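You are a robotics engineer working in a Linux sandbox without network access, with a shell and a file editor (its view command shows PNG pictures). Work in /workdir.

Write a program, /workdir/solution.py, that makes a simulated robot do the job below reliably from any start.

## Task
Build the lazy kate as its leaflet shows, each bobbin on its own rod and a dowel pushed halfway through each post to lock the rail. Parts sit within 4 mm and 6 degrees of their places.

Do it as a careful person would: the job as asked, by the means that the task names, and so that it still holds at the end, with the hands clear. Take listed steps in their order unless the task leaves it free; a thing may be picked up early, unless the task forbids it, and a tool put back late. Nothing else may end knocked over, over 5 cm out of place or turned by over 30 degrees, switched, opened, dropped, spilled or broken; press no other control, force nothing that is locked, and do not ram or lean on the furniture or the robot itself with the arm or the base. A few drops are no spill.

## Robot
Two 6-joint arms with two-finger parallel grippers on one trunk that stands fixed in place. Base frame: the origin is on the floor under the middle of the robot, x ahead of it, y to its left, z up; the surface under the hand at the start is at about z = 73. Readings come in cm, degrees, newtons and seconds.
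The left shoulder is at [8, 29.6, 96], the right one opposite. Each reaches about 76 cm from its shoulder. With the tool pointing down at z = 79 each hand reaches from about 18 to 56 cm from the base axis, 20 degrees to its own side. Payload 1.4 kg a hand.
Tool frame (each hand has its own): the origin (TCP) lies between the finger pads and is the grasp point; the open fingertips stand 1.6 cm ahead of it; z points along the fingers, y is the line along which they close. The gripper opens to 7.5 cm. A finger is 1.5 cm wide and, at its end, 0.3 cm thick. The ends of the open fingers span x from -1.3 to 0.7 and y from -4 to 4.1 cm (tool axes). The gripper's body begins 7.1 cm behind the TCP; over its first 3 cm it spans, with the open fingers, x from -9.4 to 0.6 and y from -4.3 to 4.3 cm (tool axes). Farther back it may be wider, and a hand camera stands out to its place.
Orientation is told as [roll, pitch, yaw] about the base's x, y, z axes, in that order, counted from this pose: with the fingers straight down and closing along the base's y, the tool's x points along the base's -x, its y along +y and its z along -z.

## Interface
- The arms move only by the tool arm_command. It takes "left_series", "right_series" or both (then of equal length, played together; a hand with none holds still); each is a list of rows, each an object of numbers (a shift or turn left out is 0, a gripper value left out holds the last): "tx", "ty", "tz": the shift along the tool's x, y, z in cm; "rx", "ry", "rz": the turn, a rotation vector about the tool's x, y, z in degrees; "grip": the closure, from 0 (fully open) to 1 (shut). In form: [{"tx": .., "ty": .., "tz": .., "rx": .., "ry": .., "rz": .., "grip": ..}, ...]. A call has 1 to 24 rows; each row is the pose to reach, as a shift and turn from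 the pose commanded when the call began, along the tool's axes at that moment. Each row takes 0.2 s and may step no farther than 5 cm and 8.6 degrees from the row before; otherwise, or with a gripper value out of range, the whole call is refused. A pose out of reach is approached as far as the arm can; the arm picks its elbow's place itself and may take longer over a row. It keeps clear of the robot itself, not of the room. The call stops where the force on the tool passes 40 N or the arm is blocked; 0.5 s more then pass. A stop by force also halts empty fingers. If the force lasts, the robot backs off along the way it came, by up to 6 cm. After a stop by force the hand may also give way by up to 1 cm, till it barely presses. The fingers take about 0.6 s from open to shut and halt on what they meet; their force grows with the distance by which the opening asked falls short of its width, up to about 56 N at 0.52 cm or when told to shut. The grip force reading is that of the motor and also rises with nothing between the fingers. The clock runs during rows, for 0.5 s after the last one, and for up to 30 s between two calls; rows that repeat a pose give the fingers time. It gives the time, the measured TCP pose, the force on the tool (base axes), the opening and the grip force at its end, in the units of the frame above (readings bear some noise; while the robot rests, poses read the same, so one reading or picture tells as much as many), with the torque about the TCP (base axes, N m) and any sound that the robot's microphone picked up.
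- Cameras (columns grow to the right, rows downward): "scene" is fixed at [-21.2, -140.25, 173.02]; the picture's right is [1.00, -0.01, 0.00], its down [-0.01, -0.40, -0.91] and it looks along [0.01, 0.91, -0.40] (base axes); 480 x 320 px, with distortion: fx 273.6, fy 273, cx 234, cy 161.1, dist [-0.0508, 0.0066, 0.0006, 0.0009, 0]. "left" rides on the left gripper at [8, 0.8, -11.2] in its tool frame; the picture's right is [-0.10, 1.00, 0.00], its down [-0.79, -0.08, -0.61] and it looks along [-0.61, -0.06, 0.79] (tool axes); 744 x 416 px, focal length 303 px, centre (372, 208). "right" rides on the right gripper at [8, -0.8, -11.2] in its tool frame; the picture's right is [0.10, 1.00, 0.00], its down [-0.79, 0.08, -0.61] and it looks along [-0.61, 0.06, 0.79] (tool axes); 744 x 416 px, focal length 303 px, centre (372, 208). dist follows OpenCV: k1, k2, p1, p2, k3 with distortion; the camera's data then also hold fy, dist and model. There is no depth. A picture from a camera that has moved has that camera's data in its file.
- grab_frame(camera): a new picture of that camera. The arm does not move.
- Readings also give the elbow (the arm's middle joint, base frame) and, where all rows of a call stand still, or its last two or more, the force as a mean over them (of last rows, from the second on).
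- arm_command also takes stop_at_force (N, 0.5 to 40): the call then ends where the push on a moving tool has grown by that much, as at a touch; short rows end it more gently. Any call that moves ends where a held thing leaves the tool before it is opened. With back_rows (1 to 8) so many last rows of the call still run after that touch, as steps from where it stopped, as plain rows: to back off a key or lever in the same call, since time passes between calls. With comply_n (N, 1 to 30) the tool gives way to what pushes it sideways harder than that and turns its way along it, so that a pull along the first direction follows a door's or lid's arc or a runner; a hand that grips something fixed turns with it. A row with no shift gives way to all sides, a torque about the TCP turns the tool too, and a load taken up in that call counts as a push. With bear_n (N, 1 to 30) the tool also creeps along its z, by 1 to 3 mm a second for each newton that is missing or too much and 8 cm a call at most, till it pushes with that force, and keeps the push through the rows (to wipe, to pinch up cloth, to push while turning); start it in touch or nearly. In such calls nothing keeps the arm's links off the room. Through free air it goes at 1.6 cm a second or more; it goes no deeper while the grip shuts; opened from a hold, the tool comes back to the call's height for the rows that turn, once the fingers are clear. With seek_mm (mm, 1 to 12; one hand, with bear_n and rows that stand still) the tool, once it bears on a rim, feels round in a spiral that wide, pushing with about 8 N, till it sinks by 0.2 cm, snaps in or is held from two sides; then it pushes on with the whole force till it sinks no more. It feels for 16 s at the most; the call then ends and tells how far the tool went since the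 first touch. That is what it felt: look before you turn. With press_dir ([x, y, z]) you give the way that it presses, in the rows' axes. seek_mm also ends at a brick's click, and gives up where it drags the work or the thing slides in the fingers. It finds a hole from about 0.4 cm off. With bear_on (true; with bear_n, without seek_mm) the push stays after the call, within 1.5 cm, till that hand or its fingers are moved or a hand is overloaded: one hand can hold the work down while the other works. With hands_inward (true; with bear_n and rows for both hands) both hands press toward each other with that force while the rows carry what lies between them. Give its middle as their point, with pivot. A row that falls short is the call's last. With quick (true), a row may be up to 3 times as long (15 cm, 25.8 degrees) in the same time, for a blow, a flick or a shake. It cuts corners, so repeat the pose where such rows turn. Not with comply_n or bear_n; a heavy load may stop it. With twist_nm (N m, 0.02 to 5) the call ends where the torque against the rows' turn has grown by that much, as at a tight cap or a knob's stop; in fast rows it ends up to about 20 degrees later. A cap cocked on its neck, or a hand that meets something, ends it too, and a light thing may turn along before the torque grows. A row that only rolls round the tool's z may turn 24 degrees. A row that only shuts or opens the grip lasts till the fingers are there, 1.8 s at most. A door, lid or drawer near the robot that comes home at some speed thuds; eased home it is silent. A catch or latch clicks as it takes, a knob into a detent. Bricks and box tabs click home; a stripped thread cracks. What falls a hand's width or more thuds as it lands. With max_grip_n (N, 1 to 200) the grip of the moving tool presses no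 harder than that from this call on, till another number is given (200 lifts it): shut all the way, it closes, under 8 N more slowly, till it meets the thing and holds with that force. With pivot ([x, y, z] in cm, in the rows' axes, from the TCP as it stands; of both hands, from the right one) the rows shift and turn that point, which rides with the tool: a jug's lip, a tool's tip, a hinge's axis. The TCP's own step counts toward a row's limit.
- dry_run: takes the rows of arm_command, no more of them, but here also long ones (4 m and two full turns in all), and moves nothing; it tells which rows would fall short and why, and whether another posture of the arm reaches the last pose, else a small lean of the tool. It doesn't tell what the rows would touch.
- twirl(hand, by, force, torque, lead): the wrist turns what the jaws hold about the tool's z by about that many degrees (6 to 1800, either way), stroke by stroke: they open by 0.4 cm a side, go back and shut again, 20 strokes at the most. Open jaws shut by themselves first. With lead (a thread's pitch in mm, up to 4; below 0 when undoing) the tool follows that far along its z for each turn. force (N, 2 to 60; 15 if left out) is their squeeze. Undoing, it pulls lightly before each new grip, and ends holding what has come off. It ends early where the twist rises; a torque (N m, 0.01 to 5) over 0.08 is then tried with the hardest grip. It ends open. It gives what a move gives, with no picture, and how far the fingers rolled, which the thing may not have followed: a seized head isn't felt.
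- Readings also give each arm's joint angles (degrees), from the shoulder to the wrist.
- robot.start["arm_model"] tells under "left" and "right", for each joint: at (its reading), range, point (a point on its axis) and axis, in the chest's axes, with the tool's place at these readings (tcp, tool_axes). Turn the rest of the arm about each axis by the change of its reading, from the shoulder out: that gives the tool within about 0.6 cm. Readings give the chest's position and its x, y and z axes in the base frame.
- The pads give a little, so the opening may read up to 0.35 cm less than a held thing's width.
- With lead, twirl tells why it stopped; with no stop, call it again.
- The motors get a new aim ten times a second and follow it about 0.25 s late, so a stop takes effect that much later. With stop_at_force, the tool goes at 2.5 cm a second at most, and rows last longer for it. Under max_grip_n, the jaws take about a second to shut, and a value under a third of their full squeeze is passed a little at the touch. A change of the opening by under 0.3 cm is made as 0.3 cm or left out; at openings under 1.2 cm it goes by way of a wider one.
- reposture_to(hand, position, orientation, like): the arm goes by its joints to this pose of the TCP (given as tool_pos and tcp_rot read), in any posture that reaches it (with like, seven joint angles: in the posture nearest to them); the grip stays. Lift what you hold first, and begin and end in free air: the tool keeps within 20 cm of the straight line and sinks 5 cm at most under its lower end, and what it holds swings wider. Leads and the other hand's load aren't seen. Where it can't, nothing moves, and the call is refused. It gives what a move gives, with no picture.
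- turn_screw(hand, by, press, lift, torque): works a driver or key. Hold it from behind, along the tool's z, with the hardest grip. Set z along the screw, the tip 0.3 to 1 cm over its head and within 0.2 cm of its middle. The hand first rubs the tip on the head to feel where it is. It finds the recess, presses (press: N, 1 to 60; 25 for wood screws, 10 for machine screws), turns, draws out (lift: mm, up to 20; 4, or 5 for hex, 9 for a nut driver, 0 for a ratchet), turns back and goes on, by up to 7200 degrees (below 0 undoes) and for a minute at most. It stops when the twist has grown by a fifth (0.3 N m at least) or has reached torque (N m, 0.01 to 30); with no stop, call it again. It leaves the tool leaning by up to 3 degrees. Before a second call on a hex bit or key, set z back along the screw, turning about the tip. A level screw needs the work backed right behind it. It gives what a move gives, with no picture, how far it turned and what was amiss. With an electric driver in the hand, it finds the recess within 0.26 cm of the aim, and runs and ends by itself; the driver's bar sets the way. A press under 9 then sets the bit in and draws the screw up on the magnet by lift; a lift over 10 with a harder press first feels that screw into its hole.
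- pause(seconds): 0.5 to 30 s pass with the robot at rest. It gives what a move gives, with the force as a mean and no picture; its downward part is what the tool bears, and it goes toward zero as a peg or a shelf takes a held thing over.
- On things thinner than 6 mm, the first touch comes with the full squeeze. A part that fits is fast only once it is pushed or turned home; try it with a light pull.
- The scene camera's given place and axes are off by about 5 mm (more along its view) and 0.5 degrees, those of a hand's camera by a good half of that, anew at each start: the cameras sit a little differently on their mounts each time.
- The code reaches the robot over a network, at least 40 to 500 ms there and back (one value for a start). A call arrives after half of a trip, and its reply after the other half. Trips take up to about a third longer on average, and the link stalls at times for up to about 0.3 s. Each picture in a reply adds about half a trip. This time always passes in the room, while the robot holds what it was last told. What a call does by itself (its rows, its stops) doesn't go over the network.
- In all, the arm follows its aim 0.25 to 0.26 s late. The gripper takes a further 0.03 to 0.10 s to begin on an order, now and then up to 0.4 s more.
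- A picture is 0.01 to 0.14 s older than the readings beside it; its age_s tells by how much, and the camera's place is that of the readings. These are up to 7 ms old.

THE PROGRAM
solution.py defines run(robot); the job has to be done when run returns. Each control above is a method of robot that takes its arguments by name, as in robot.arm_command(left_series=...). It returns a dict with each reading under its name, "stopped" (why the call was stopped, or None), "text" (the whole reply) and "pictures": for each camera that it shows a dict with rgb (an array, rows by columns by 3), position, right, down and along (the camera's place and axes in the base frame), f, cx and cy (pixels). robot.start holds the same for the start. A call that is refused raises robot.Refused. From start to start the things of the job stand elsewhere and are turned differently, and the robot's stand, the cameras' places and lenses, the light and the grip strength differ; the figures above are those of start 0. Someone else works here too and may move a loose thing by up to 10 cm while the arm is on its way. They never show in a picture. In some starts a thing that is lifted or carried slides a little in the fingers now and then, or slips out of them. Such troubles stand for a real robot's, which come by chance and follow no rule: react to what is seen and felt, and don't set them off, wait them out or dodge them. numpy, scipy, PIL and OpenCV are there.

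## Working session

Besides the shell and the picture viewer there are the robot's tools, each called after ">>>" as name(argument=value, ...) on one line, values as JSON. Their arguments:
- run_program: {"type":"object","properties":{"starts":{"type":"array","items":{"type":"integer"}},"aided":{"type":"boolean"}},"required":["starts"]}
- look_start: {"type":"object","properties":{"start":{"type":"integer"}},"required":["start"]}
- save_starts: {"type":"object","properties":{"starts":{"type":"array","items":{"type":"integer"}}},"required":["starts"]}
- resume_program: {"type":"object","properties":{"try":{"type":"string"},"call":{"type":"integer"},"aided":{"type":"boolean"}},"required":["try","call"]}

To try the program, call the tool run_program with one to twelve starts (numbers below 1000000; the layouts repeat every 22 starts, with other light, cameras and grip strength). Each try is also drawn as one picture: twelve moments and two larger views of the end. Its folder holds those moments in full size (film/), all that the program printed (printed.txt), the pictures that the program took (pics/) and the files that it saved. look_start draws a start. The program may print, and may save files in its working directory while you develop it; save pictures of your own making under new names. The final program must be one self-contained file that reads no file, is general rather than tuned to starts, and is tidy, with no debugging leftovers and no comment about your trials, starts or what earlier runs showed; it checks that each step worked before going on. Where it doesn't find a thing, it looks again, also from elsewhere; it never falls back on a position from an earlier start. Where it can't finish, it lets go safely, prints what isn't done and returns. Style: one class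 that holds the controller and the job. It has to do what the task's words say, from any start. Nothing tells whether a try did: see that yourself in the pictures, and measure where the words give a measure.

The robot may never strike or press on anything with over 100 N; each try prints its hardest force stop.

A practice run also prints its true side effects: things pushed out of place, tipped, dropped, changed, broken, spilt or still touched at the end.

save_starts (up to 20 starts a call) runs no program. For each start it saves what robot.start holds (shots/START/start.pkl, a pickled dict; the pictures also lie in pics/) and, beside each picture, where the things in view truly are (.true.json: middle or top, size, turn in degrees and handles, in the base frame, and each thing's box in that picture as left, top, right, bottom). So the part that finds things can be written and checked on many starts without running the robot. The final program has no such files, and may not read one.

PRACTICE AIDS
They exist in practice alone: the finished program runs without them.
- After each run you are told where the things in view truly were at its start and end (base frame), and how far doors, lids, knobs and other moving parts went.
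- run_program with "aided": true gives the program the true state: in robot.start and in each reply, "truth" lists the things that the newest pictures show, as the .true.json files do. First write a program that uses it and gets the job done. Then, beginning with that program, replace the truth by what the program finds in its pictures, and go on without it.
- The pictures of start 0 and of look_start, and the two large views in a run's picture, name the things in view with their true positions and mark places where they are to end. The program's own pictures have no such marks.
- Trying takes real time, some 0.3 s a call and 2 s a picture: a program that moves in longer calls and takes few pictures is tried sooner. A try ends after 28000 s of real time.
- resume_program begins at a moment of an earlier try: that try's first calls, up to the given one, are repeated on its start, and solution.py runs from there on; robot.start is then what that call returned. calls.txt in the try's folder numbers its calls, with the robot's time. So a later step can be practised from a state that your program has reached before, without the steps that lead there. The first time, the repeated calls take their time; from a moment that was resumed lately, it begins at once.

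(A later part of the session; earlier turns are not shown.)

```bash
cd /workdir && cat src/h_grasp.py && cat src/b_model.py
```

```text
    # ------------------------------------------------------------ gripping

    def rate_grips(self, arm, part, grips, frame, path, play):
        """Scores of grips, by the part's twins, with the part at a pose and shifted along a path."""
        tools = (frame @ part.twins @ grips.poses[:, None]).reshape(-1, 4, 4)
        gaps = np.minimum(grips.widths + play, FULL_GAP).repeat(len(part.twins))
        stations = [tools @ pose((0, 0, -back)) for back in (0, 2.5, 5)] + [pose(shift) @ tools for shift in path]
        alive, score = np.arange(len(tools)), np.zeros(len(tools))
        slack = np.full(len(tools), 25.0)
        for station in stations:
            joints = joints_for(arm, station[alive])
            slack[alive] = np.minimum(slack[alive], joint_room(arm.linkage, joints))
            score[alive] -= np.abs(joints[:, 4]) / 60 / len(stations)
            alive = alive[slack[alive] > grips.slack]
        for station in stations:
            if len(alive):
                joints = joints_for(arm, station[alive])
                room = self.room_for(arm, joints, gaps[alive], [part])
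                score[alive] += np.minimum(room, 1.5) * 2 / len(stations)
                alive = alive[room > grips.margin]
        if len(alive):
            shut = grips.widths.repeat(len(part.twins))[alive]
            alive = alive[self.room_for(arm, joints_for(arm, tools[alive]), shut, [part]) > grips.margin - 0.1]
        result = np.full(len(tools), -np.inf)
        result[alive] = (score + slack / 12)[alive]
        return result.reshape(len(grips.poses), -1)

    def choices(self, part, leeway):
        """For each arm the grips that it may use on a part: only the present one while the part is held."""
        for arm in self.arms:
            if arm.part is part:
                return [(arm, loosened(grip_table([(inverse(arm.hold), arm.width, 0.0)], -0.15, 1.5), leeway))]
        return [(arm, loosened(part.grips, leeway)) for arm in self.arms]

    def rate_start(self, arm, part, grips):
        if arm.part is part:
            return np.where(np.arange(len(part.twins)) == 0, 0.0, -np.inf)[None]
        path = [] if is_entered(part) else [part.lift * Z]
        scores = self.rate_grips(arm, part, grips, part.frame, path, TAKING_PLAY) + grips.merits[:, None]
        tools = part.frame @ part.twins @ grips.poses[:, None]
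        for failed in part.failures:
            scores -= 0.8 * np.exp(-(np.linalg.norm((tools - failed) * (3, 3, 3, 1), axis=(2, 3)) / 2) ** 2)
        return scores

    def rate_seat(self, arm, part, grips):
        """Scores of grips, by drops and twins, for sliding a part onto its seat."""
        way, top = part.seat[:3, 2], misfit(part).height if is_caught(part) else part.depth + part.hover
        paths = {drop: [way * (top - drop) * share for share in (0.3, 1)] for drop in part.drops}
        return np.array([self.rate_grips(arm, part, grips, aim_for(part, drop), path, LEAVING_PLAY) - 0.4 * drop
                         for drop, path in paths.items()])

    def plan_direct(self, part, leeway):
        """The best way to bring a part to its seat in one grip, or None."""
        plans = []
        for arm, grips in self.choices(part, leeway):
            starts, seats = self.rate_start(arm, part, grips), self.rate_seat(arm, part, grips)
            if is_entered(part):
                alike = [nearest_twin(part, part.seat, part.frame @ twin) for twin in part.twins]
                nearer = np.array(part.drops) < max(misfit(part).height - 1.0, part.drops[0] + 0.01)
                total = starts + seats[:, :, alike] + np.where(nearer, 0, -20 if arm.part else -np.inf)[:, None, None]
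                drop, kind, first = np.unravel_index(np.argmax(total), total.shape)
                last = alike[first]
            else:
                total = starts.max(1)[:, None] + seats
                drop, kind, last = np.unravel_index(np.argmax(total), total.shape)
                first = np.argmax(starts[kind])
            plans.append(SimpleNamespace(score=total.max(), arm=arm, grip=part.twins[first] @ grips.poses[kind],
                                         width=grips.widths[kind], twin=part.twins[last] @ inverse(part.twins[first]),
                                         drop=part.drops[drop], stop=None))
        best = max(plans, key=lambda plan: plan.score)
        return best if np.isfinite(best.score) else None

    def free_stops(self, part, room):
        """Poses in which a part could be set down on the mat, with some room around it."""
        balls, things = shape_balls(part.solids), without(self.scene, [part])
        raised = [body('', BOARD[1:])] + without(things, [self.board, self.table])
        level = [frame for up in part.ups for frame in resting_poses(part, up, 30)]
        stops = np.array([shifted(frame, (x, y, 0))
                          for x, y, frame in product((-15, -9, 0, 5, 10, 13, 16), range(-36, 37, 6), level)])
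        return stops[clearance(place_balls(stops, balls), raised) > room]

    def plan_detour(self, part, leeway, fall=0.0, floor=-np.inf):
        """The best way to set a part down so that it can be taken anew, or None.

        The part is let go at stop and comes to lie at rest, which differs where it is left to topple or to fall
        a little. floor is the score of a spot from which it can't be brought to its seat.
        """
        starts = [(arm, grips, self.rate_start(arm, part, grips)) for arm, grips in self.choices(part, leeway)]
        starts = [(arm, grips, start) for arm, grips, start in starts if np.isfinite(start).any()]
        rests, anew, plans = self.free_stops(part, 2.7 - 2 * leeway), loosened(part.grips, leeway), []
        seats = [self.rate_seat(arm, part, anew).max((0, 2)) + anew.merits for arm in self.arms]
        for count, rest in enumerate(self.random.permutation(rests)[:300 * bool(starts)]):
            if count >= 40 and len(plans) > 5:
                break
            ways = []
            for (arm, grips, start), (stop, merit) in product(starts, poises(part, rest, fall)):
                leaving = self.rate_grips(arm, part, grips, shifted(stop, 0.2 * Z), [3 * Z], LEAVING_PLAY)
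                total = start.max(1)[:, None] + leaving
                kind, last = np.unravel_index(np.argmax(total), total.shape)
                first = part.twins[np.argmax(start[kind])]
                twin = part.twins[last] @ inverse(first)
                ways.append(SimpleNamespace(score=total.max() + merit, arm=arm, width=grips.widths[kind],
                                            grip=first @ grips.poses[kind], stop=stop @ twin, rest=rest @ twin))
            plan = max(ways, key=lambda way: way.score)
            if np.isfinite(plan.score):
                plan.score += max(floor, *[(self.rate_grips(arm, part, anew, rest, [3 * Z], TAKING_PLAY).max(1)
                                            + seat).max() for arm, seat in zip(self.arms, seats)])
            if np.isfinite(plan.score):
                plans.append(plan)
        return max(plans, key=lambda plan: plan.score, default=None)

    def plan_release(self, part):
        """The gentlest way to set a part down on any free spot, or None."""
        tries = product((0.3, 0.6), (0.0, 1.0, 2.5, 4.0))
        return next(filter(None, (self.plan_detour(part, leeway, fall, -20) for leeway, fall in tries)), None)

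    def plan(self, part):
        """How to go on with a part: in one grip if that can be done, and with as much room as can be had."""
        plan = (self.plan_direct(part, 0) or self.plan_direct(part, 0.2) or self.plan_detour(part, 0.1)
                or self.plan_direct(part, 0.45) or self.plan_detour(part, 0.45)
                or self.plan_detour(part, 0.3, 1.2) or self.plan_release(part))
        if plan is None:
            part.found = any(arm.part is part for arm in self.arms)
            part.ghosts.append(carry(part.frame, part.middle))
            raise RuntimeError(f'no hand can get at the {part.name}')
        return plan

    def still_there(self, part, view):
        """Checks a part, and the loose ones next to it, against a view. Tells whether all are about where they were.

        A long part that was moved along itself still shows much of its outline, so more of it is asked for.
        """
        before, middle = part.frame, carry(part.frame, part.middle)
        for other in [part] + without(self.parts, [part]):
            near = np.linalg.norm(carry(other.frame, other.middle) - middle) < 12 + other.span / 2
            if other is part or near and other.found and other.loose and other.alarms < 3:
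                least = 0.85 - 0.1 * other.alarms if other is part and part.loose and part.span > 20 else 0.0
                if self.sight(other, [view], SHIFTED, least) is False:
                    other.found, other.alarms = False, other.alarms + 1
        return not self.missing and np.linalg.norm(twist_between(before, part.frame, middle)[:3]) < 1.0

    def take(self, part, plan):
        """Grips a part, and lifts it unless it is on its way in. Tells whether that worked."""
        arm, gap, entered = plan.arm, min(plan.width + TAKING_PLAY, FULL_GAP), is_entered(part)

        def short_by(distance):
            return part.frame @ plan.grip @ pose((0, 0, -distance))

        part.failures.append(short_by(0))
        self.make_way(arm, [short_by(6), short_by(0), shifted(short_by(0), 5 * Z)], gap)
        if gap < arm.gap and self.room_for(arm, arm.joints, gap) < 1:
            self.park(arm)
        self.set_gap(arm, min(gap, arm.gap))
        self.travel(arm, short_by(5.5))
        self.set_gap(arm, gap)
        if not self.still_there(part, self.look(arm)):
            return False
        self.slide(arm, short_by(2.5), 1.0)
        if self.still_there(part, self.look(arm)):
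            self.slide(arm, short_by(0), stop_at_force=15)
            miss = carry(inverse(arm.tool), short_by(0)[:3, 3])
            self.note('miss', miss)
            if 0.25 < np.hypot(miss[0], miss[2]) < 1:
                self.slide(arm, short_by(0), stop_at_force=15)
            self.set_gap(arm, 0, part.force)
            if grips_width(arm, plan.width):
                arm.part, arm.grip, arm.width, part.entry = part, plan.grip, plan.width, None
                part.failures.pop()
                set_hold(arm, pinched(arm.tool, part.frame, plan.grip), 0.15, 2.0)
                if not entered:
                    self.slide(arm, shifted(arm.tool, part.lift * Z))
                self.check_hold(arm, [self.look(arm)])
                return True
            self.note('GRIP FAILED', arm.gap, plan.width)
            self.set_gap(arm, gap)
        self.slide(arm, arm.tool @ pose((0, 0, -4)), 0.8)
        return False

    def let_go(self, arm):
        """Opens the fingers a little and draws them back until they are clear."""
        arm.part = None
        self.set_gap(arm, arm.gap + LEAVING_PLAY)
        tools = np.array([arm.tool @ pose((0, 0, -back)) for back in (5.5, 6.5, 7.5)])
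        joints = joints_for(arm, tools)
        room = np.minimum(self.room_for(arm, joints, arm.gap), 2.0) - 10 * (joint_room(arm.linkage, joints) < 3)
        self.slide(arm, tools[np.argmax(room)], 0.8)

    def set_down(self, part, plan):
        """Lays the held part on the mat."""
        arm = plan.arm
        self.make_way(arm, [plan.stop @ inverse(arm.hold)], arm.gap)
        self.travel(arm, shifted(plan.stop, 3 * Z) @ inverse(arm.hold))
        self.track_held(arm, [self.look(arm)])
        self.slide(arm, shifted(plan.stop, -0.1 * Z) @ inverse(arm.hold), 0.3, stop_at_force=8)
        self.let_go(arm)
        part.frame = part.rest = shifted(plan.rest, (part.frame - plan.stop)[:3, 3] * (1, 1, 0))
        part.spread, part.loose = LYING, True
        self.still_there(part, self.look(arm))

    def put_away(self, arm, choosy=True):
        """Frees a hand. A part that is not in its host is set down: on a free spot if choosy, else right below."""
        if not is_caught(arm.part):
            plan = self.plan_release(arm.part) if choosy else None
            if plan:
                self.set_down(arm.part, plan)
                return
            self.slide(arm, shifted(arm.tool, -(lowest(own_balls(arm)) + 1) * Z), stop_at_force=8)
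            arm.part.found = False
        self.let_go(arm)

    def check_hold(self, arm, views, jolt=1.0):
        """Tracks the held part. If its pose in the fingers can't be made out, it is put away to be taken anew."""
        part = arm.part
        if not self.track_held(arm, views, jolt):
            self.put_away(arm)
            part.found = False
            raise RuntimeError(f'the {part.name} was lost from sight in the {arm.side} hand')

    def fetch(self, part):
        """Gets a part into a hand in a grip that can seat it. Gives the plan for that."""
        for _ in range(10):
            self.search()
            plan = self.plan(part)
            self.note('PLAN', part.name, plan.arm.side, round(plan.score, 1), 'grip', plan.grip[:3, 3], 'toolz', (part.frame @ plan.grip)[:3, 2], 'drop', getattr(plan, 'drop', None), 'stop', None if plan.stop is None else plan.stop[:3, 2:].T)
            if plan.arm.part is not part:
                if not self.take(part, plan) or plan.stop is None:
                    continue
            if plan.stop is None:
                return plan
            self.set_down(part, plan)
        raise RuntimeError(f'the {part.name} could not be picked up')

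# ---------------------------------------------------------------- the kit's shapes

COLOURS = {
    'mat': (116, 135, 152), 'table': (160, 108, 72), 'pine': (225, 172, 100), 'walnut': (100, 60, 38),
    'leather': (115, 68, 50), 'cherry': (195, 115, 70), 'steel': (130, 112, 96), 'maple': (220, 195, 140),
    'red': (140, 38, 36), 'yellow': (180, 150, 28), 'blue': (36, 52, 112), 'black': (50, 50, 51),
    'ring': (150, 125, 70), 'paper': (235, 228, 210), 'hole': (60, 42, 26), 'room': (200, 188, 175),
    'silver': (170, 167, 163),
}


def block(colour, centre, size, bevel=0.0, axes=None, edges=True):
    return SimpleNamespace(kind='block', colour=colour, frame=pose(centre, axes), half=np.array(size) / 2,
                           bevel=bevel, edges=edges)


def cylinder(colour, centre, diameter, length, bevel=0.0, axes=None, edges=True):
    solid = block(colour, centre, (diameter, diameter, length), bevel, axes, edges)
    solid.kind = 'cylinder'
    return solid


def hole(centre, size, axes=None):
    """The mouth of a hole in a face: round for one size, else rectangular."""
    half = np.r_[np.broadcast_to(size, 2), 0] / 2
    return SimpleNamespace(kind='slot' if np.ndim(size) else 'bore', colour='hole', frame=pose(centre, axes),
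                           half=half, bevel=0.0, edges=True)


def body(name, solids, frame=None):
    return SimpleNamespace(name=name, solids=solids, frame=np.eye(4) if frame is None else frame)


def without(things, unwanted):
    return [thing for thing in things if not any(thing is other for other in unwanted)]


FLIP = turn((180, 0, 0))
BASE_TOP, TABLE_TOP = 2.4, -0.9
ROW_X = 1.2
POST_Y = 12.8
ROD_Y = 7.0
CROSS_HOLE = 14.7
GUIDE_HOLE = (-3.7, -3.5)
PEG_HOLE = (-3.5, 10.0)
POST_STANDS = [(0, 26), (0, 35)]
ROD_STANDS = [(10, 24), (10, 30.5), (10, 37)]
WASHER_STANDS = [(-10, 23), (-10, 30.5), (-10, 38)]
DOWEL_STANDS = [(-12.5, -24), (-12.5, -30)]
GUIDE_STAND = (10, -37)
PEG_STAND = (-11, -37)
RAIL_STAND = (-14, 0)

BASE = [block('pine', (0, 0, 1.2), (11.2, 31, 2.4)),
        *[hole((ROW_X, y, BASE_TOP), (1.42, 1.82)) for y in (-POST_Y, POST_Y)],
        *[hole((ROW_X, y, BASE_TOP), 0.78) for y in (-ROD_Y, 0, ROD_Y)],
        hole((*GUIDE_HOLE, BASE_TOP), (0.83, 1.23)), hole((*PEG_HOLE, BASE_TOP), 1.03)]
STRIPS = [*[block('pine', (x, 0, 0.3), (0.7, 18.6, 0.6)) for x in (-6.05, 6.05)],
          *[block('pine', (0, y, 0.3), (6.7, 0.75, 0.6)) for y in (-15.97, 15.97)],
          *[block('pine', (RAIL_STAND[0], y, 0.4), (3.6, 0.8, 0.8), edges=False) for y in (-10, 10)]]
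BOARD = [block('mat', (9, 0, -0.45), (58, 86, 0.9)), *STRIPS,
         *[block('pine', (x, y, 1.0), (2.9, 3.3, 2.0)) for x, y in POST_STANDS],
         *[block('pine', (x, y, 1.5), (2.3, 2.3, 3.0)) for x, y in ROD_STANDS],
         block('pine', (*GUIDE_STAND, 0.85), (2.3, 2.7, 1.7)),
         block('pine', (*PEG_STAND, 0.85), (2.5, 2.5, 1.7)), hole((*PEG_STAND, 1.7), 1.1),
         *[block('pine', (x + dx, y, 0.72), (0.8, 1.9, 1.44), edges=False) for x, y in DOWEL_STANDS for dx in (-2, 2)],
         *[block('pine', (x, y, 0.4), (2.2, 2.2, 0.8), edges=False) for x, y in WASHER_STANDS]]
POST = [block('walnut', (0, 0, 0.9), (1.4, 1.8, 1.8)), block('walnut', (0, 0, 7.4), (2.38, 2.78, 11.2), 0.15),
        block('walnut', (0, 0, 14.6), (1.42, 1.8, 3.2), 0.03), block('walnut', (0, 0, 16.3), (1.05, 1.45, 0.2), 0.02),
        *[hole((0.7 * side, 0, CROSS_HOLE), 0.78, turn((0, 90 * side, 0))) for side in (-1, 1)]]
ROD = [cylinder('steel', (0, 0, 7.5), 0.78, 15, 0.2)]
WASHER = [cylinder('leather', (0, 0, 0.25), 4.18, 0.5), hole((0, 0, 0.5), 0.95), hole((0, 0, 0), 0.95, FLIP)]
DOWEL = [cylinder('cherry', (0, 0, 3.2), 0.7, 6.4, 0.1)]
RAIL = [block('pine', (0, 0, 0.6), (3, 30, 1.2)),
        *[hole((0, y, z), size, axes) for z, axes in ((1.2, None), (0, FLIP)) for y, size in
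          ((-POST_Y, (1.49, 1.88)), (-ROD_Y, 1.06), (0, 1.06), (ROD_Y, 1.06), (POST_Y, (1.49, 1.88)))]]
GUIDE = [block('maple', (0, 0, 0.75), (0.8, 1.2, 1.5)), block('maple', (0, 0, 4.05), (1.38, 1.8, 5.1), 0.15),
         cylinder('ring', (0, 0, 7.55), 1.8, 0.25, axes=turn((0, 90, 0)), edges=False)]
PEG = [cylinder('black', (0, 0, 0.8), 0.97, 1.6, 0.1), cylinder('black', (0, 0, 2.15), 1.38, 1.3, 0.1),
       cylinder('black', (0, 0, 3.7), 2.18, 2.0, 0.3)]


def bobbin_shape(colour):
    return [cylinder('maple', (0, 0, 0.25), 5.58, 0.5), cylinder(colour, (0, 0, 5), 4.82, 9, 0.5),
            cylinder('maple', (0, 0, 9.75), 5.58, 0.5), hole((0, 0, 10), 0.85), hole((0, 0, 0), 0.85, FLIP)]


TABLE = [block('table', (18.5, 0, -2.4), (79, 126, 3), edges=False),
         block('room', (0, 75, 30), (120, 20, 80), edges=False)]
LEAFLET = [block('paper', (28.1, 0, 13.25), (0.6, 42, 32.6), axes=turn((0, 35.6, 0)), edges=False)]
TRUNK = [block('black', (1, 0, 70), (26, 92, 40)), block('black', (-2, 0, 120), (10, 10, 70)),
         *[cylinder('black', (7, y, 94), 10.4, 12) for y in (-30, 30)]]
KIT_GUESS = (44, 3, 73.9)
LOOSE_HEIGHT = 11.0
```

```bash
cd /workdir && cat src/e_parts.py
```

```text
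# ---------------------------------------------------------------- the loose parts

def corners_of(solid):
    """Points whose hull is a solid."""
    angles = np.radians(np.arange(0, 360, 22.5))
    circle, square = np.column_stack([np.cos(angles), np.sin(angles)]), [(1, 1), (1, -1), (-1, -1), (-1, 1)]
    ring = circle if solid.kind == 'cylinder' else square
    return carry(solid.frame, np.array([(x, y, z) for x, y in ring for z in (-1, 1)]) * solid.half)


def grips_at(spots, depths, tilts, sides):
    """Grips as (tool pose in the part's frame, width, merit).

    spots: (y, z, merit); depths: (how far the spot lies ahead of the TCP, merit);
    tilts of the tool from the part's z: (degrees, merit); sides: (heading, width).
    """
    return [(pose((0, y, z), tool_axes(tilt, heading)) @ pose((0, 0, -ahead)), width, bonus + firmness + liking)
            for (y, z, bonus), (ahead, firmness), (tilt, liking), (heading, width)
            in product(spots, depths, tilts, sides)]


def grip_table(grips, margin=0.2, slack=5.0):
    """Grips as arrays, with the room in cm and in degrees of a joint that they must leave."""
    poses, widths, merits = map(np.array, zip(*grips))
    return SimpleNamespace(poses=poses, widths=widths, merits=merits, margin=margin, slack=slack)


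def loosened(grips, leeway):
    """The same grips, asking for less room."""
    return SimpleNamespace(**{**vars(grips), 'margin': grips.margin - leeway, 'slack': grips.slack * (1 - leeway)})


def traits(solids, grips, ups, depth, turns=24, flips=False, force=200, lift=3.0, hover=2.5, drops=(0.0,), lean=1.0,
           through=False, rolls=(0,), odd_ups=()):
    """What sets one kind of part apart.

    ups: which of its axes may point up when it is set down, and odd_ups when it has fallen or been moved;
    depth: how far it slides from its host's mouth to its seat;
    turns, flips: it looks the same after so many turns about its z, and end for end; force: the grip it is held with;
    lift: what clears its stand; hover: how far before the mouth it is brought, in case it has sunk in the fingers;
    drops: how far short of its seat the hand may let go; lean: its play when seated;
    through: it has no stop and does not fall home, but stays where it is pushed; rolls: angles off its side
    at which it may be laid down, so that it topples onto another side than the one it was found on.
    """
    size = np.ptp(np.vstack([corners_of(solid) for solid in solids]), axis=0)
    length = size[2]
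    twins = [pose(axes=turn((0, 0, 360 * k / turns))) for k in range(turns)]
    twins += [twin @ pose((0, 0, length), FLIP) for twin in twins if flips]
    grips = [grip for grip in grips if clearance(place_balls(grip[0], HAND_BALLS), [body('', solids)]) > 0.4]
    return dict(solids=solids, colour=max(solids, key=lambda solid: solid.half.prod()).colour, length=length,
                span=size.max(), width=np.median(size), axis=np.eye(3)[size.argmax()], middle=length / 2 * Z,
                twins=np.array(twins), round=turns > 2, ups=ups, all_ups=[*ups, *odd_ups], depth=depth, force=force,
                lift=lift, hover=hover, drops=drops, lean=lean, through=through, rolls=rolls, grips=grip_table(grips))


LEANING = [(tilt, 0) for tilt in range(25, 86, 10)]
UPRIGHT = [(30, 0), (40, 0), (50, 0), (60, -0.3), (70, -0.8), (80, -1.5)]
FALLEN = [(tilt, -3) for tilt in (95, 110, 125, -55, -70, -85, -100, -120)]
POST_SIDES = [(0, 2.8), (90, 2.4)]
POST_GRIPS = (grips_at([(0, 9, 0), (0, 10.5, 0), (0, 12, -0.3)], [(0, 0), (0.8, -1)], UPRIGHT, POST_SIDES)
              + grips_at([(0, 5, -1), (0, 8, 0), (0, 11, 0)], [(0.8, 0), (1.4, -1)], FALLEN, POST_SIDES))
ROD_GRIPS = (grips_at([(0, 7, 0.3), (0, 8.5, 0), (0, 10, -0.3)], [(0, 0), (1.4, -2)], UPRIGHT, [(0, 0.8)])
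             + grips_at([(0, 7.5, 0), (0, 10, -0.5), (0, 12.5, -1.5)], [(1.4, 0)], FALLEN, [(0, 0.8)]))
WASHER_GRIPS = grips_at([(0, 0.25, 0)], [(1.0, 0), (1.5, -1.5)],
                        [(0, -0.8), (15, 0), (25, 0), (35, -0.4), (45, -1.6), (55, -2.6)], [(0, 4.1)])
# A bobbin is held by its top flange, best deep between the fingers, or else by its yarn.
BOBBIN_GRIPS = (grips_at([(0, 7.75, 0)], [(0, 0)], LEANING[:5], [(0, 5.5)])
                + grips_at([(0, 8.75, -0.7), (0, 9.75, -1.4)], [(0, 0)], LEANING, [(0, 5.5)])
                + grips_at([(0, 9.75, -3)], [(0.9, 0)], LEANING, [(0, 5.5)])
                + grips_at([(0, 5, -3)], [(0, 0), (0.6, -0.5)], [(90, 0), (105, 0), (120, 0), (135, 0)], [(0, 4.8)]))
RAIL_GRIPS = grips_at([(y, 0.6, -abs(y) / 4) for y in (-7, -3.5, 0, 3.5, 7)], [(1.0, 0), (1.3, -0.5), (1.55, -1.5)],
                      [(tilt, 0) for tilt in (0, 15, 30, 45)], [(90, 3.0)])
DOWEL_GRIPS = grips_at([(0, 3.6, 0), (0, 4.6, -0.5), (0, 5.6, -0.5)], [(0.9, 0), (1.4, -1.5)],
                       [(-tilt, 0) for tilt in (45, 55, 65, 75, 90)], [(0, 0.7)])
GUIDE_SIDES = [(0, 1.8), (90, 1.4)]
GUIDE_GRIPS = (grips_at([(0, 3.5, 0), (0, 4.5, -0.4), (0, 5.5, -0.8)], [(0, 0), (1.2, -1.5)],
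                        [(15, 0)] + UPRIGHT + FALLEN, GUIDE_SIDES)
               + grips_at([(0, 2.3, -3)], [(0.6, 0), (1.2, -1)], FALLEN + [(140, -3)], GUIDE_SIDES))
PEG_GRIPS = grips_at([(0, 3.7, 0)], [(0.3, 0), (0.9, -1)],
                     [(0, 0), (15, 0)] + UPRIGHT + FALLEN + [(150, -3)], [(0, 2.2)])
KINDS = {
    'post': traits(POST, POST_GRIPS, [X, Y], 1.8, turns=2, hover=4.0, lean=0.25, odd_ups=[Z]),
    'rod': traits(ROD, ROD_GRIPS, [X], 1.9, flips=True, lift=4.2, hover=5.5, lean=2.0),
    'washer': traits(WASHER, WASHER_GRIPS, [Z], 13.1, flips=True, force=20, drops=(3, 4, 5, 6, 7, 8.5)),
    'rail': traits(RAIL, RAIL_GRIPS, [Z], 3.4, turns=2, flips=True, odd_ups=[unit(Z + 0.27 * X), unit(Z - 0.27 * X)]),
    'dowel': traits(DOWEL, DOWEL_GRIPS, [X], 3.9, flips=True, drops=(0.0, 2.0, 2.3), lean=2.5, through=True),
    'guide': traits(GUIDE, GUIDE_GRIPS, [X, Y], 1.5, turns=2, hover=3.5, rolls=(0, -33, 33), odd_ups=[Z]),
    'peg': traits(PEG, PEG_GRIPS, [Z, X, -Z], 1.6, odd_ups=[unit(X + 0.21 * Z)]),
    **{f'{colour} bobbin': traits(bobbin_shape(colour), BOBBIN_GRIPS, [Z, X], 12.6, flips=True, force=40, hover=4.0,
                                  drops=(0.1, 0.5, 1.0, 2.0))
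       for colour in ('red', 'yellow', 'blue')},
}
IN_STAND = spread_of((0.15, 0.15, 0.03), (0.7, 0.7, 2))
IN_FENCE = spread_of((0.1, 0.1, 0.01), (0.05, 0.05, 0.4))
LYING = spread_of((1, 1, 0.2), (2, 2, 10))
LEVEL = spread_of((0.5, 0.5, 0.04), (0.4, 0.4, 5))
PROPPED = spread_of(0.2, 3)
SHIFTED = spread_of((0.5, 0.5, 0.1), (1, 1, 3))
TUMBLED = spread_of((1, 1, 0.8), 18)


def make_part(name, stand, seat, hosts, loose=False):
    """A part with the pose that it should start in, the one that it must end in, and what it is joined to there.

    frame and doubt tell where it was last seen; rest and spread where it can be, given what it rests on.
    A loose part has no sure place and has to be found first; entry is where on its way in it went missing, if it did.
    failures lists the grips that did not work, shun the lines of sight under which it did not go in, and ghosts
    the places where no hand could get at it. alarms counts how often it seemed to be gone when a hand came near.
    """
    return SimpleNamespace(name=name, frame=stand, rest=stand, spread=IN_STAND, doubt=IN_STAND, seat=seat, hosts=hosts,
                           loose=loose, found=not loose, seated=False, entry=None, attempts=0, failures=[], shun=[],
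                           ghosts=[], alarms=0, **KINDS[name])


def list_steps(base):
    """The leaflet's steps, each as its parts in the order in which they are easiest to reach."""
    def row(y, z):
        return pose((ROW_X, y, z))

    rod_places = (-ROD_Y, 0, ROD_Y)
    posts = [make_part('post', pose((*stand, 0.2)), row(y, 0.6), [base])
             for stand, y in zip(POST_STANDS, (-POST_Y, POST_Y))]
    rods = [make_part('rod', pose((*stand, 0)), row(y, 0.5), [base]) for stand, y in zip(ROD_STANDS, rod_places)]
    washers = [make_part('washer', pose((*stand, 0.8)), row(y, BASE_TOP), [rod])
               for stand, y, rod in zip(WASHER_STANDS, rod_places, rods)]
    bobbins = [make_part(f'{colour} bobbin', pose((5, -30, 0)), row(rod_places[k], 2.9), [rods[k]], loose=True)
               for colour, k in (('yellow', 1), ('blue', 0), ('red', 2))]
    rail = make_part('rail', pose((*RAIL_STAND, 0.8)), row(0, 13.6), posts, loose=True)
    dowels = [make_part('dowel', pose((x + 3.2, y, 1.53), turn((0, -90, 0))),
                        post.seat @ pose((3.2, 0, CROSS_HOLE), turn((0, -90, 0))), [post])
              for (x, y), post in zip(DOWEL_STANDS, posts)]
    peg = make_part('peg', pose((*PEG_STAND, 0)), pose((*PEG_HOLE, 0.8)), [base], loose=True)
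    guide = make_part('guide', pose((*GUIDE_STAND, 0.2)), pose((*GUIDE_HOLE, 0.9)), [base])
    return [posts, rods, washers, bobbins, [rail], dowels, [peg, guide]]


def meeting_points(part, height):
    """Where a part's foot, that far short of its seat, meets each of its hosts if they stand as drawn."""
    places = np.array([host.seat[:3, 3] for host in part.hosts])
    return carry(part.seat, height * Z) + places - places.mean(0)


def mouth_doubt(part):
    """How unsure it is where a part's hosts stand, as a vector across its way in."""
    doubts = []
    for host, mouth in zip(part.hosts, meeting_points(part, part.depth)):
        lever = mouth - carry(host.frame, host.middle)
        slopes = part.seat[:3, :2].T @ np.hstack([np.eye(3), np.radians(cross(np.eye(3), lever)).T])
        squares, ways = np.linalg.eigh(slopes @ host.doubt @ slopes.T)
        doubts.append(part.seat[:3, :2] @ ways[:, 1] * np.sqrt(squares[1]))
    return max(doubts, key=np.linalg.norm)


def aim_for(part, height):
    """The pose of a part that far short of its seat, shifted and turned along with its hosts.

    Along its way in it follows them by half, so that it ends near both their middle and its place as drawn.
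    """
    drawn, way = meeting_points(part, height), part.seat[:3, 2]
    actual = np.array([carry(host.frame @ inverse(host.seat), point) for host, point in zip(part.hosts, drawn)])
    actual -= np.outer((actual - drawn) @ way, way) / 2
    skew = np.degrees(cross(unit(drawn[-1] - drawn[0]), unit(actual[-1] - actual[0])))
    return pose(actual.mean(0), turn(skew * Z) @ part.seat[:3, :3])


def misfit(part):
    """How far a part is short of its seat, how far beside its way there, and by what angle it is askew.

    A part that bridges two hosts is farther short at its higher end, by rise.
    """
    height = carry(inverse(aim_for(part, 0)) @ part.frame, part.middle)[2] - part.middle[2]
    relative = inverse(aim_for(part, np.clip(height, 0, part.depth))) @ part.frame
    offset, axes = carry(relative, part.middle) - part.middle, (relative @ part.twins)[:, :3, :3]
    cosine = axes[:, 2, 2] if part.round else (np.trace(axes, axis1=1, axis2=2) - 1) / 2
    return SimpleNamespace(height=np.clip(height, 0, part.depth) + offset[2], aside=np.hypot(*offset[:2]),
                           angle=np.degrees(np.arccos(np.clip(cosine.max(), -1, 1))),
                           rise=abs(relative[2, 1]) * np.ptp(meeting_points(part, 0)[:, 1]) / 2)


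def is_entered(part):
    off = misfit(part)
    return -3 < off.height < part.depth - 0.45 and off.aside < 1.2 and off.angle < 15


def is_caught(part):
    """Whether a part has entered at each of its hosts."""
    off = misfit(part)
    return is_entered(part) and off.height + off.rise < part.depth - 0.45


def is_beside(part):
    """Whether a part stands beside its hole and not on the rim. Feeling for the hole would then twist the grip."""
    off = misfit(part)
    return off.aside > 0.3 and off.height > part.depth - 0.06


def is_home(part):
    off = misfit(part)
    low, high = (-0.2, 0.2) if part.through else (-0.5, 0.3 - off.rise)
    return low < off.height < high and off.aside < 0.3 + 0.03 * part.length and off.angle < 5.5


def aim_tool(part, plan, height):
    """The pose of the tool that holds a part that far short of its seat."""
    return aim_for(part, height) @ plan.twin @ inverse(plan.arm.hold)


def passage(part, plan):
    """The poses that the tool goes through on the rest of a part's way in."""
    top = misfit(part).height if is_caught(part) else part.depth + part.hover
    return [aim_tool(part, plan, height) for height in np.linspace(top, plan.drop, 4)]


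def nearest_twin(part, frame, target):
    """The number of the twin that turns a pose of a part most nearly into another."""
    return np.argmax(np.trace((inverse(target) @ frame @ part.twins)[:, :3, :3], axis1=1, axis2=2))


def host_lean(part):
    return max(angle_between(host.frame[:3, 2], Z) for host in part.hosts)


def settle(part):
    """From now on a part is taken to rest on its seat, with the lean that its fit allows."""
    frame = part.frame @ part.twins[nearest_twin(part, part.frame, part.seat)]
    part.frame, part.rest = shifted(frame, (0, 0, carry(part.seat - frame, part.middle)[2])), part.seat
    part.spread = wobble(part.seat[:3, :3] @ (part.middle - Z), (0.1, 0.1, 0.01), (part.lean, part.lean, 1.0))
    part.seated = True


def pinched(tool, frame, grip):
    """The pose of a part, meant to be held by a grip, once the closing fingers have centred it."""
    hold = inverse(tool) @ frame
    off = twist_between(inverse(grip), hold, np.zeros(3))
    return tool @ twisted(inverse(grip), off * (1, 0, 1, 0, 1, 0), np.zeros(3))


def strain(tool, frame, other):
    """How much two poses of a held part differ in the ways that the pads hardly allow."""
    off = twist_between(inverse(tool) @ frame, inverse(tool) @ other, np.zeros(3))
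    return ((off[[1, 3, 5]] / (0.08, 1.8, 1.8)) ** 2).sum()


def verdict(fit, fewest=16):
    """Whether a fit shows a part to be there; None where too little of it is in view."""
    if fit.count < fewest:
        return None
    return bool(fit.share > fit.bars.there)


def is_clear(fit):
    """Whether a fit leaves no doubt."""
    return verdict(fit) and fit.share > fit.bars.clear


def is_absent(fit):
    """Whether a fit shows beyond doubt that a part is not there."""
    return fit.count >= 30 and fit.share < 0.15


def evidence(fit):
    """The edges that a fit found, less what counts against it for those that it missed."""
    return fit.count * (fit.share - fit.bars.even)


def support_of(fit):
    return fit.count * (fit.share - 0.3)


def unlike(shun):
    """A merit of lines of sight: along none of some others."""
    return lambda rays: -sum(3 * np.exp(-(np.linalg.norm(rays - ray, axis=1) / 0.3) ** 2) for ray in shun)


def novelty(shun):
    """A merit of lines of sight: steep, and along none of some others."""
    return lambda rays: unlike(shun)(rays) - 2 * rays[:, 2]


def crossing(way, other):
    """A merit of lines of sight: square to another one, when both are seen along a way."""
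    return lambda rays: 5 * np.linalg.norm(cross(unit(cross(rays, way)), unit(cross(other, way))), axis=1)


def parallax(way, shun):
    """A merit of lines of sight: beside the last of some others, they range a thing that lies along a way."""
    return lambda rays: novelty(shun)(rays) + 0.7 * crossing(way, shun[-1])(rays)


def broadside(way):
    """A merit of lines of sight: square to a way."""
    return lambda rays: -8 * np.abs(rays @ way)


def extremes(part):
    """Points at a part's middle and near its ends."""
    solid = max(part.solids, key=lambda solid: solid.half.prod())
    reach = np.array([0, solid.half[1], part.length / 2]) - 0.2
    signs = np.array([(0, 0, 0), (0, 1, 1), (0, -1, 1), (0, 1, -1), (0, -1, -1)])
    return carry(part.frame, part.middle + signs * reach)


def shows(view, points, scene):
    """Which points a view shows from near enough, with nothing before them."""
    eye = view.frame[:3, 3]
    (pixels, depth), distance = project(view, points), np.linalg.norm(points - eye, axis=1)
    uncovered = cast(scene, eye, unit(points - eye))[0] > distance - 1
    return in_sight(view, pixels, 6) & (depth > 0) & (distance < 52) & uncovered


def resting_poses(part, up, step):
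    """The poses of a part that lies with one of its axes up on a level surface at z = 0, its middle over the origin."""
    corners = np.vstack([corners_of(solid) for solid in part.solids]) - part.middle
    axes = Rotation.align_vectors([Z], [up])[0].as_matrix()
    span = 1 if part.round and abs(up[2]) == 1 else 180 if abs(up[2]) > 0.9 or part.twins[-1, 2, 2] < 0 else 360
    height = -(corners @ up).min()
    return [pose(height * Z, turn(yaw * Z) @ axes) @ pose(-part.middle) for yaw in range(0, span, step)]


def poises(part, rest, fall):
    """Poses, with their merits, from which a part comes to a resting one: rolled, raised or tipped up at one end.

    A round part on its side may roll on, so it is kept from the table's front edge.
    """
    middle, tip = carry(rest, part.middle), cross(rest[:3, 2], Z)
    rolling = part.round and abs(rest[2, 2]) < 0.5
    pitch = np.degrees(np.arcsin(min(2 * fall / part.length, 0.6)))
    return [(twisted(rest @ pose(axes=turn(roll * Z)), np.r_[(fall + abs(roll) / 80) * Z, angle * tip], middle),
             abs(angle) / 30 - abs(roll) / 10 - rolling * (3 + 3 * (middle[0] < -5)))
            for roll, angle in product(part.rolls, {0, pitch, -pitch})]


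def levelled(part, frame):
    """The pose nearest to a given one in which a part lies level."""
    ups = ((frame @ part.twins)[:, :3, :3] @ np.transpose(part.all_ups)).transpose(0, 2, 1).reshape(-1, 3)
    tilt = Rotation.align_vectors([Z], [ups[np.argmax(ups[:, 2])]])[0].as_rotvec(degrees=True)
    return twisted(frame, np.r_[0, 0, 0, tilt], carry(frame, part.middle))


def landed(part, frame, way, reach, things):
    """The pose in which a part first meets a thing as it passes through a given one along a way."""
    frames = np.array([shifted(frame, way * step) for step in np.linspace(-reach, reach, 61)])
    return frames[np.argmax(clearance(place_balls(frames, shape_balls(part.solids)), without(things, [part])) < 0)]


def blind_spread(part, view):
    """The spread of the twists of a part that hardly change how it looks in a view."""
    ray, way = unit(carry(part.frame, part.middle) - view.frame[:3, 3]), part.frame[:3, :3] @ part.axis
    twists = np.zeros((4, 6))
    twists[:2, :3] = 2.5 * ray, 0.08 * part.span * way
    twists[2:, 3:] = 15 * unit(cross(ray, way)), 12 * (not part.round) * way
    return twists.T @ twists + spread_of(0.1, 1)


def exposed(rgb, gain):
    """A colour in brighter or dimmer light. Near the top of its range a camera washes it out."""
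    rgb = np.multiply(rgb, gain)
    return 255 - np.maximum(255 - rgb, 10) * np.clip(1.8 - rgb.max() / 250, 0.6, 1)


def colour_gains(view, scene, colour):
    """For every second pixel, from -1 to 1: does it look more like a colour than like what the scene has there?

    Also tells which of these pixels lie before the leaflet, whose drawings have the same colours.
    """
    tones, hidden = view.tone[::2, ::2], view.hidden[::2, ::2]
    pixels = 2 * np.indices(hidden.shape)[::-1].reshape(2, -1).T
    expected = cast(scene, view.frame[:3, 3], rays_of(view, pixels))[1].reshape(tones.shape)
    on_mat, on_pine, on_paper, in_room, alike = (np.all(expected == TONES[name], -1)
                                                 for name in ('mat', 'pine', 'paper', 'room', colour))
    plain = ~hidden & ~on_paper & ~in_room
    if plain.sum() < 500:
        return np.zeros(hidden.shape, np.float32), on_paper
    light = np.median((tones - expected)[plain & on_mat if (plain & on_mat).sum() > 500 else plain], 0)
    shades = [tone(exposed(COLOURS[colour], shade * np.exp(2 * light[0]))) + light * (0, 1, 1)
              for shade in (0.75, 1.0, 1.25, 1.5, 1.75)]
    unlike_scene, unlike_room, *unlike_shades = (np.linalg.norm((tones - other) * (0.8, 1, 1), axis=-1)
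                                                 for other in [expected + light, TONES['room'] + light] + shades)
    unlike_rest = np.minimum(unlike_scene, np.where(on_mat | on_pine, 0.55, np.minimum(unlike_room, 0.55)))
    gains = np.clip((unlike_rest - np.min(unlike_shades, 0) - 0.03) / 0.2, -1, 1)
    border = cv2.morphologyEx(expected, cv2.MORPH_GRADIENT, np.ones((3, 3))).max(-1) > 0
    return np.where(~hidden & ~in_room & ~alike & ~border, gains, 0).astype(np.float32), on_paper


def match_silhouette(view, part, frame, gains, reach):
    """Slides a part's silhouette over the gains. Gives the best sum and the pixel where its middle then lies."""
    eye = view.frame[:3, 3]
    solids = sorted((solid for solid in part.solids if solid.colour != 'hole'),
                    key=lambda solid: -np.linalg.norm(carry(frame, solid.frame[:3, 3]) - eye))
    hulls = [np.clip(project(view, carry(frame, corners_of(as_seen(solid, frame, eye))))[0] / 2, -150, 500)
             for solid in solids]
    low, high = np.floor(np.vstack(hulls).min(0)).astype(int), np.ceil(np.vstack(hulls).max(0)).astype(int)
    mask = np.zeros((high - low + 1)[::-1], np.float32)
    for solid, hull in zip(solids, hulls):
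        eighths = cv2.convexHull(((hull - low) * 8).astype(np.int32))
        cv2.fillConvexPoly(mask, eighths, float(solid.colour == part.colour), shift=3)
    size = tuple((high - low + 1 + 2 * reach).tolist())
    window = cv2.warpAffine(gains, np.column_stack([np.eye(2), reach - low]), size)
    sums = cv2.matchTemplate(window, mask, cv2.TM_CCORR)
    sums *= 1 - 0.05 * (((np.indices(sums.shape) - reach) / reach) ** 2).sum(0)
    _, best, _, shift = cv2.minMaxLoc(sums)
    return best, project(view, carry(frame, part.middle))[0] + 2 * (np.array(shift) - reach)


def guess_poses(view, part, gains, on_paper, ground):
    """Resting poses of a part that would explain the patches of its colour in a view, the likeliest first."""
    eye = view.frame[:3, 3]

    def laid(resting, pixel, level):
        ray = rays_of(view, pixel)
        place = eye + ray * (level + carry(resting, part.middle)[2] - eye[2]) / min(ray[2], -0.15)
        return shifted(resting, (place[0], place[1], level))

    def level_under(frame):
        depth = cast(ground, np.r_[carry(frame, part.middle)[:2], 30.0], -Z[None])[0][0]
        return round(float(np.clip(30 - depth, TABLE_TOP, BASE_TOP)), 2)

    _, _, boxes, centres = cv2.connectedComponentsWithStats(((gains > 0.3) & ~on_paper).astype(np.uint8))
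    guesses = []
    for box, centre in sorted(zip(boxes[1:], 2 * centres[1:]), key=lambda blob: -blob[0][4])[:6]:
        slope = -rays_of(view, centre)[2]
        size = part.span * view.focal * slope / eye[2] / 2
        if box[4] < 12 or slope < 0.3 or not 0.1 * size < box[2:4].max() < 3 * size:
            continue
        reach = 6 + int(size / 2)
        for up in part.all_ups:
            restings = resting_poses(part, up, min(10, int(60 * part.width / part.span)))
            for level in {level_under(laid(restings[0], centre, level)) for level in (0, BASE_TOP)}:
                rated = [(*match_silhouette(view, part, laid(resting, centre, level), gains, reach), resting)
                         for resting in restings]
                for _, pixel, resting in sorted(rated, key=lambda entry: -entry[0])[:2]:
                    under = level_under(laid(resting, pixel, level))
                    score, pixel = match_silhouette(view, part, laid(resting, pixel, under), gains, 5)
                    guesses.append((score, laid(resting, pixel, under)))
    return [frame for score, frame in sorted(guesses, key=lambda guess: -guess[0]) if score > 8]
```

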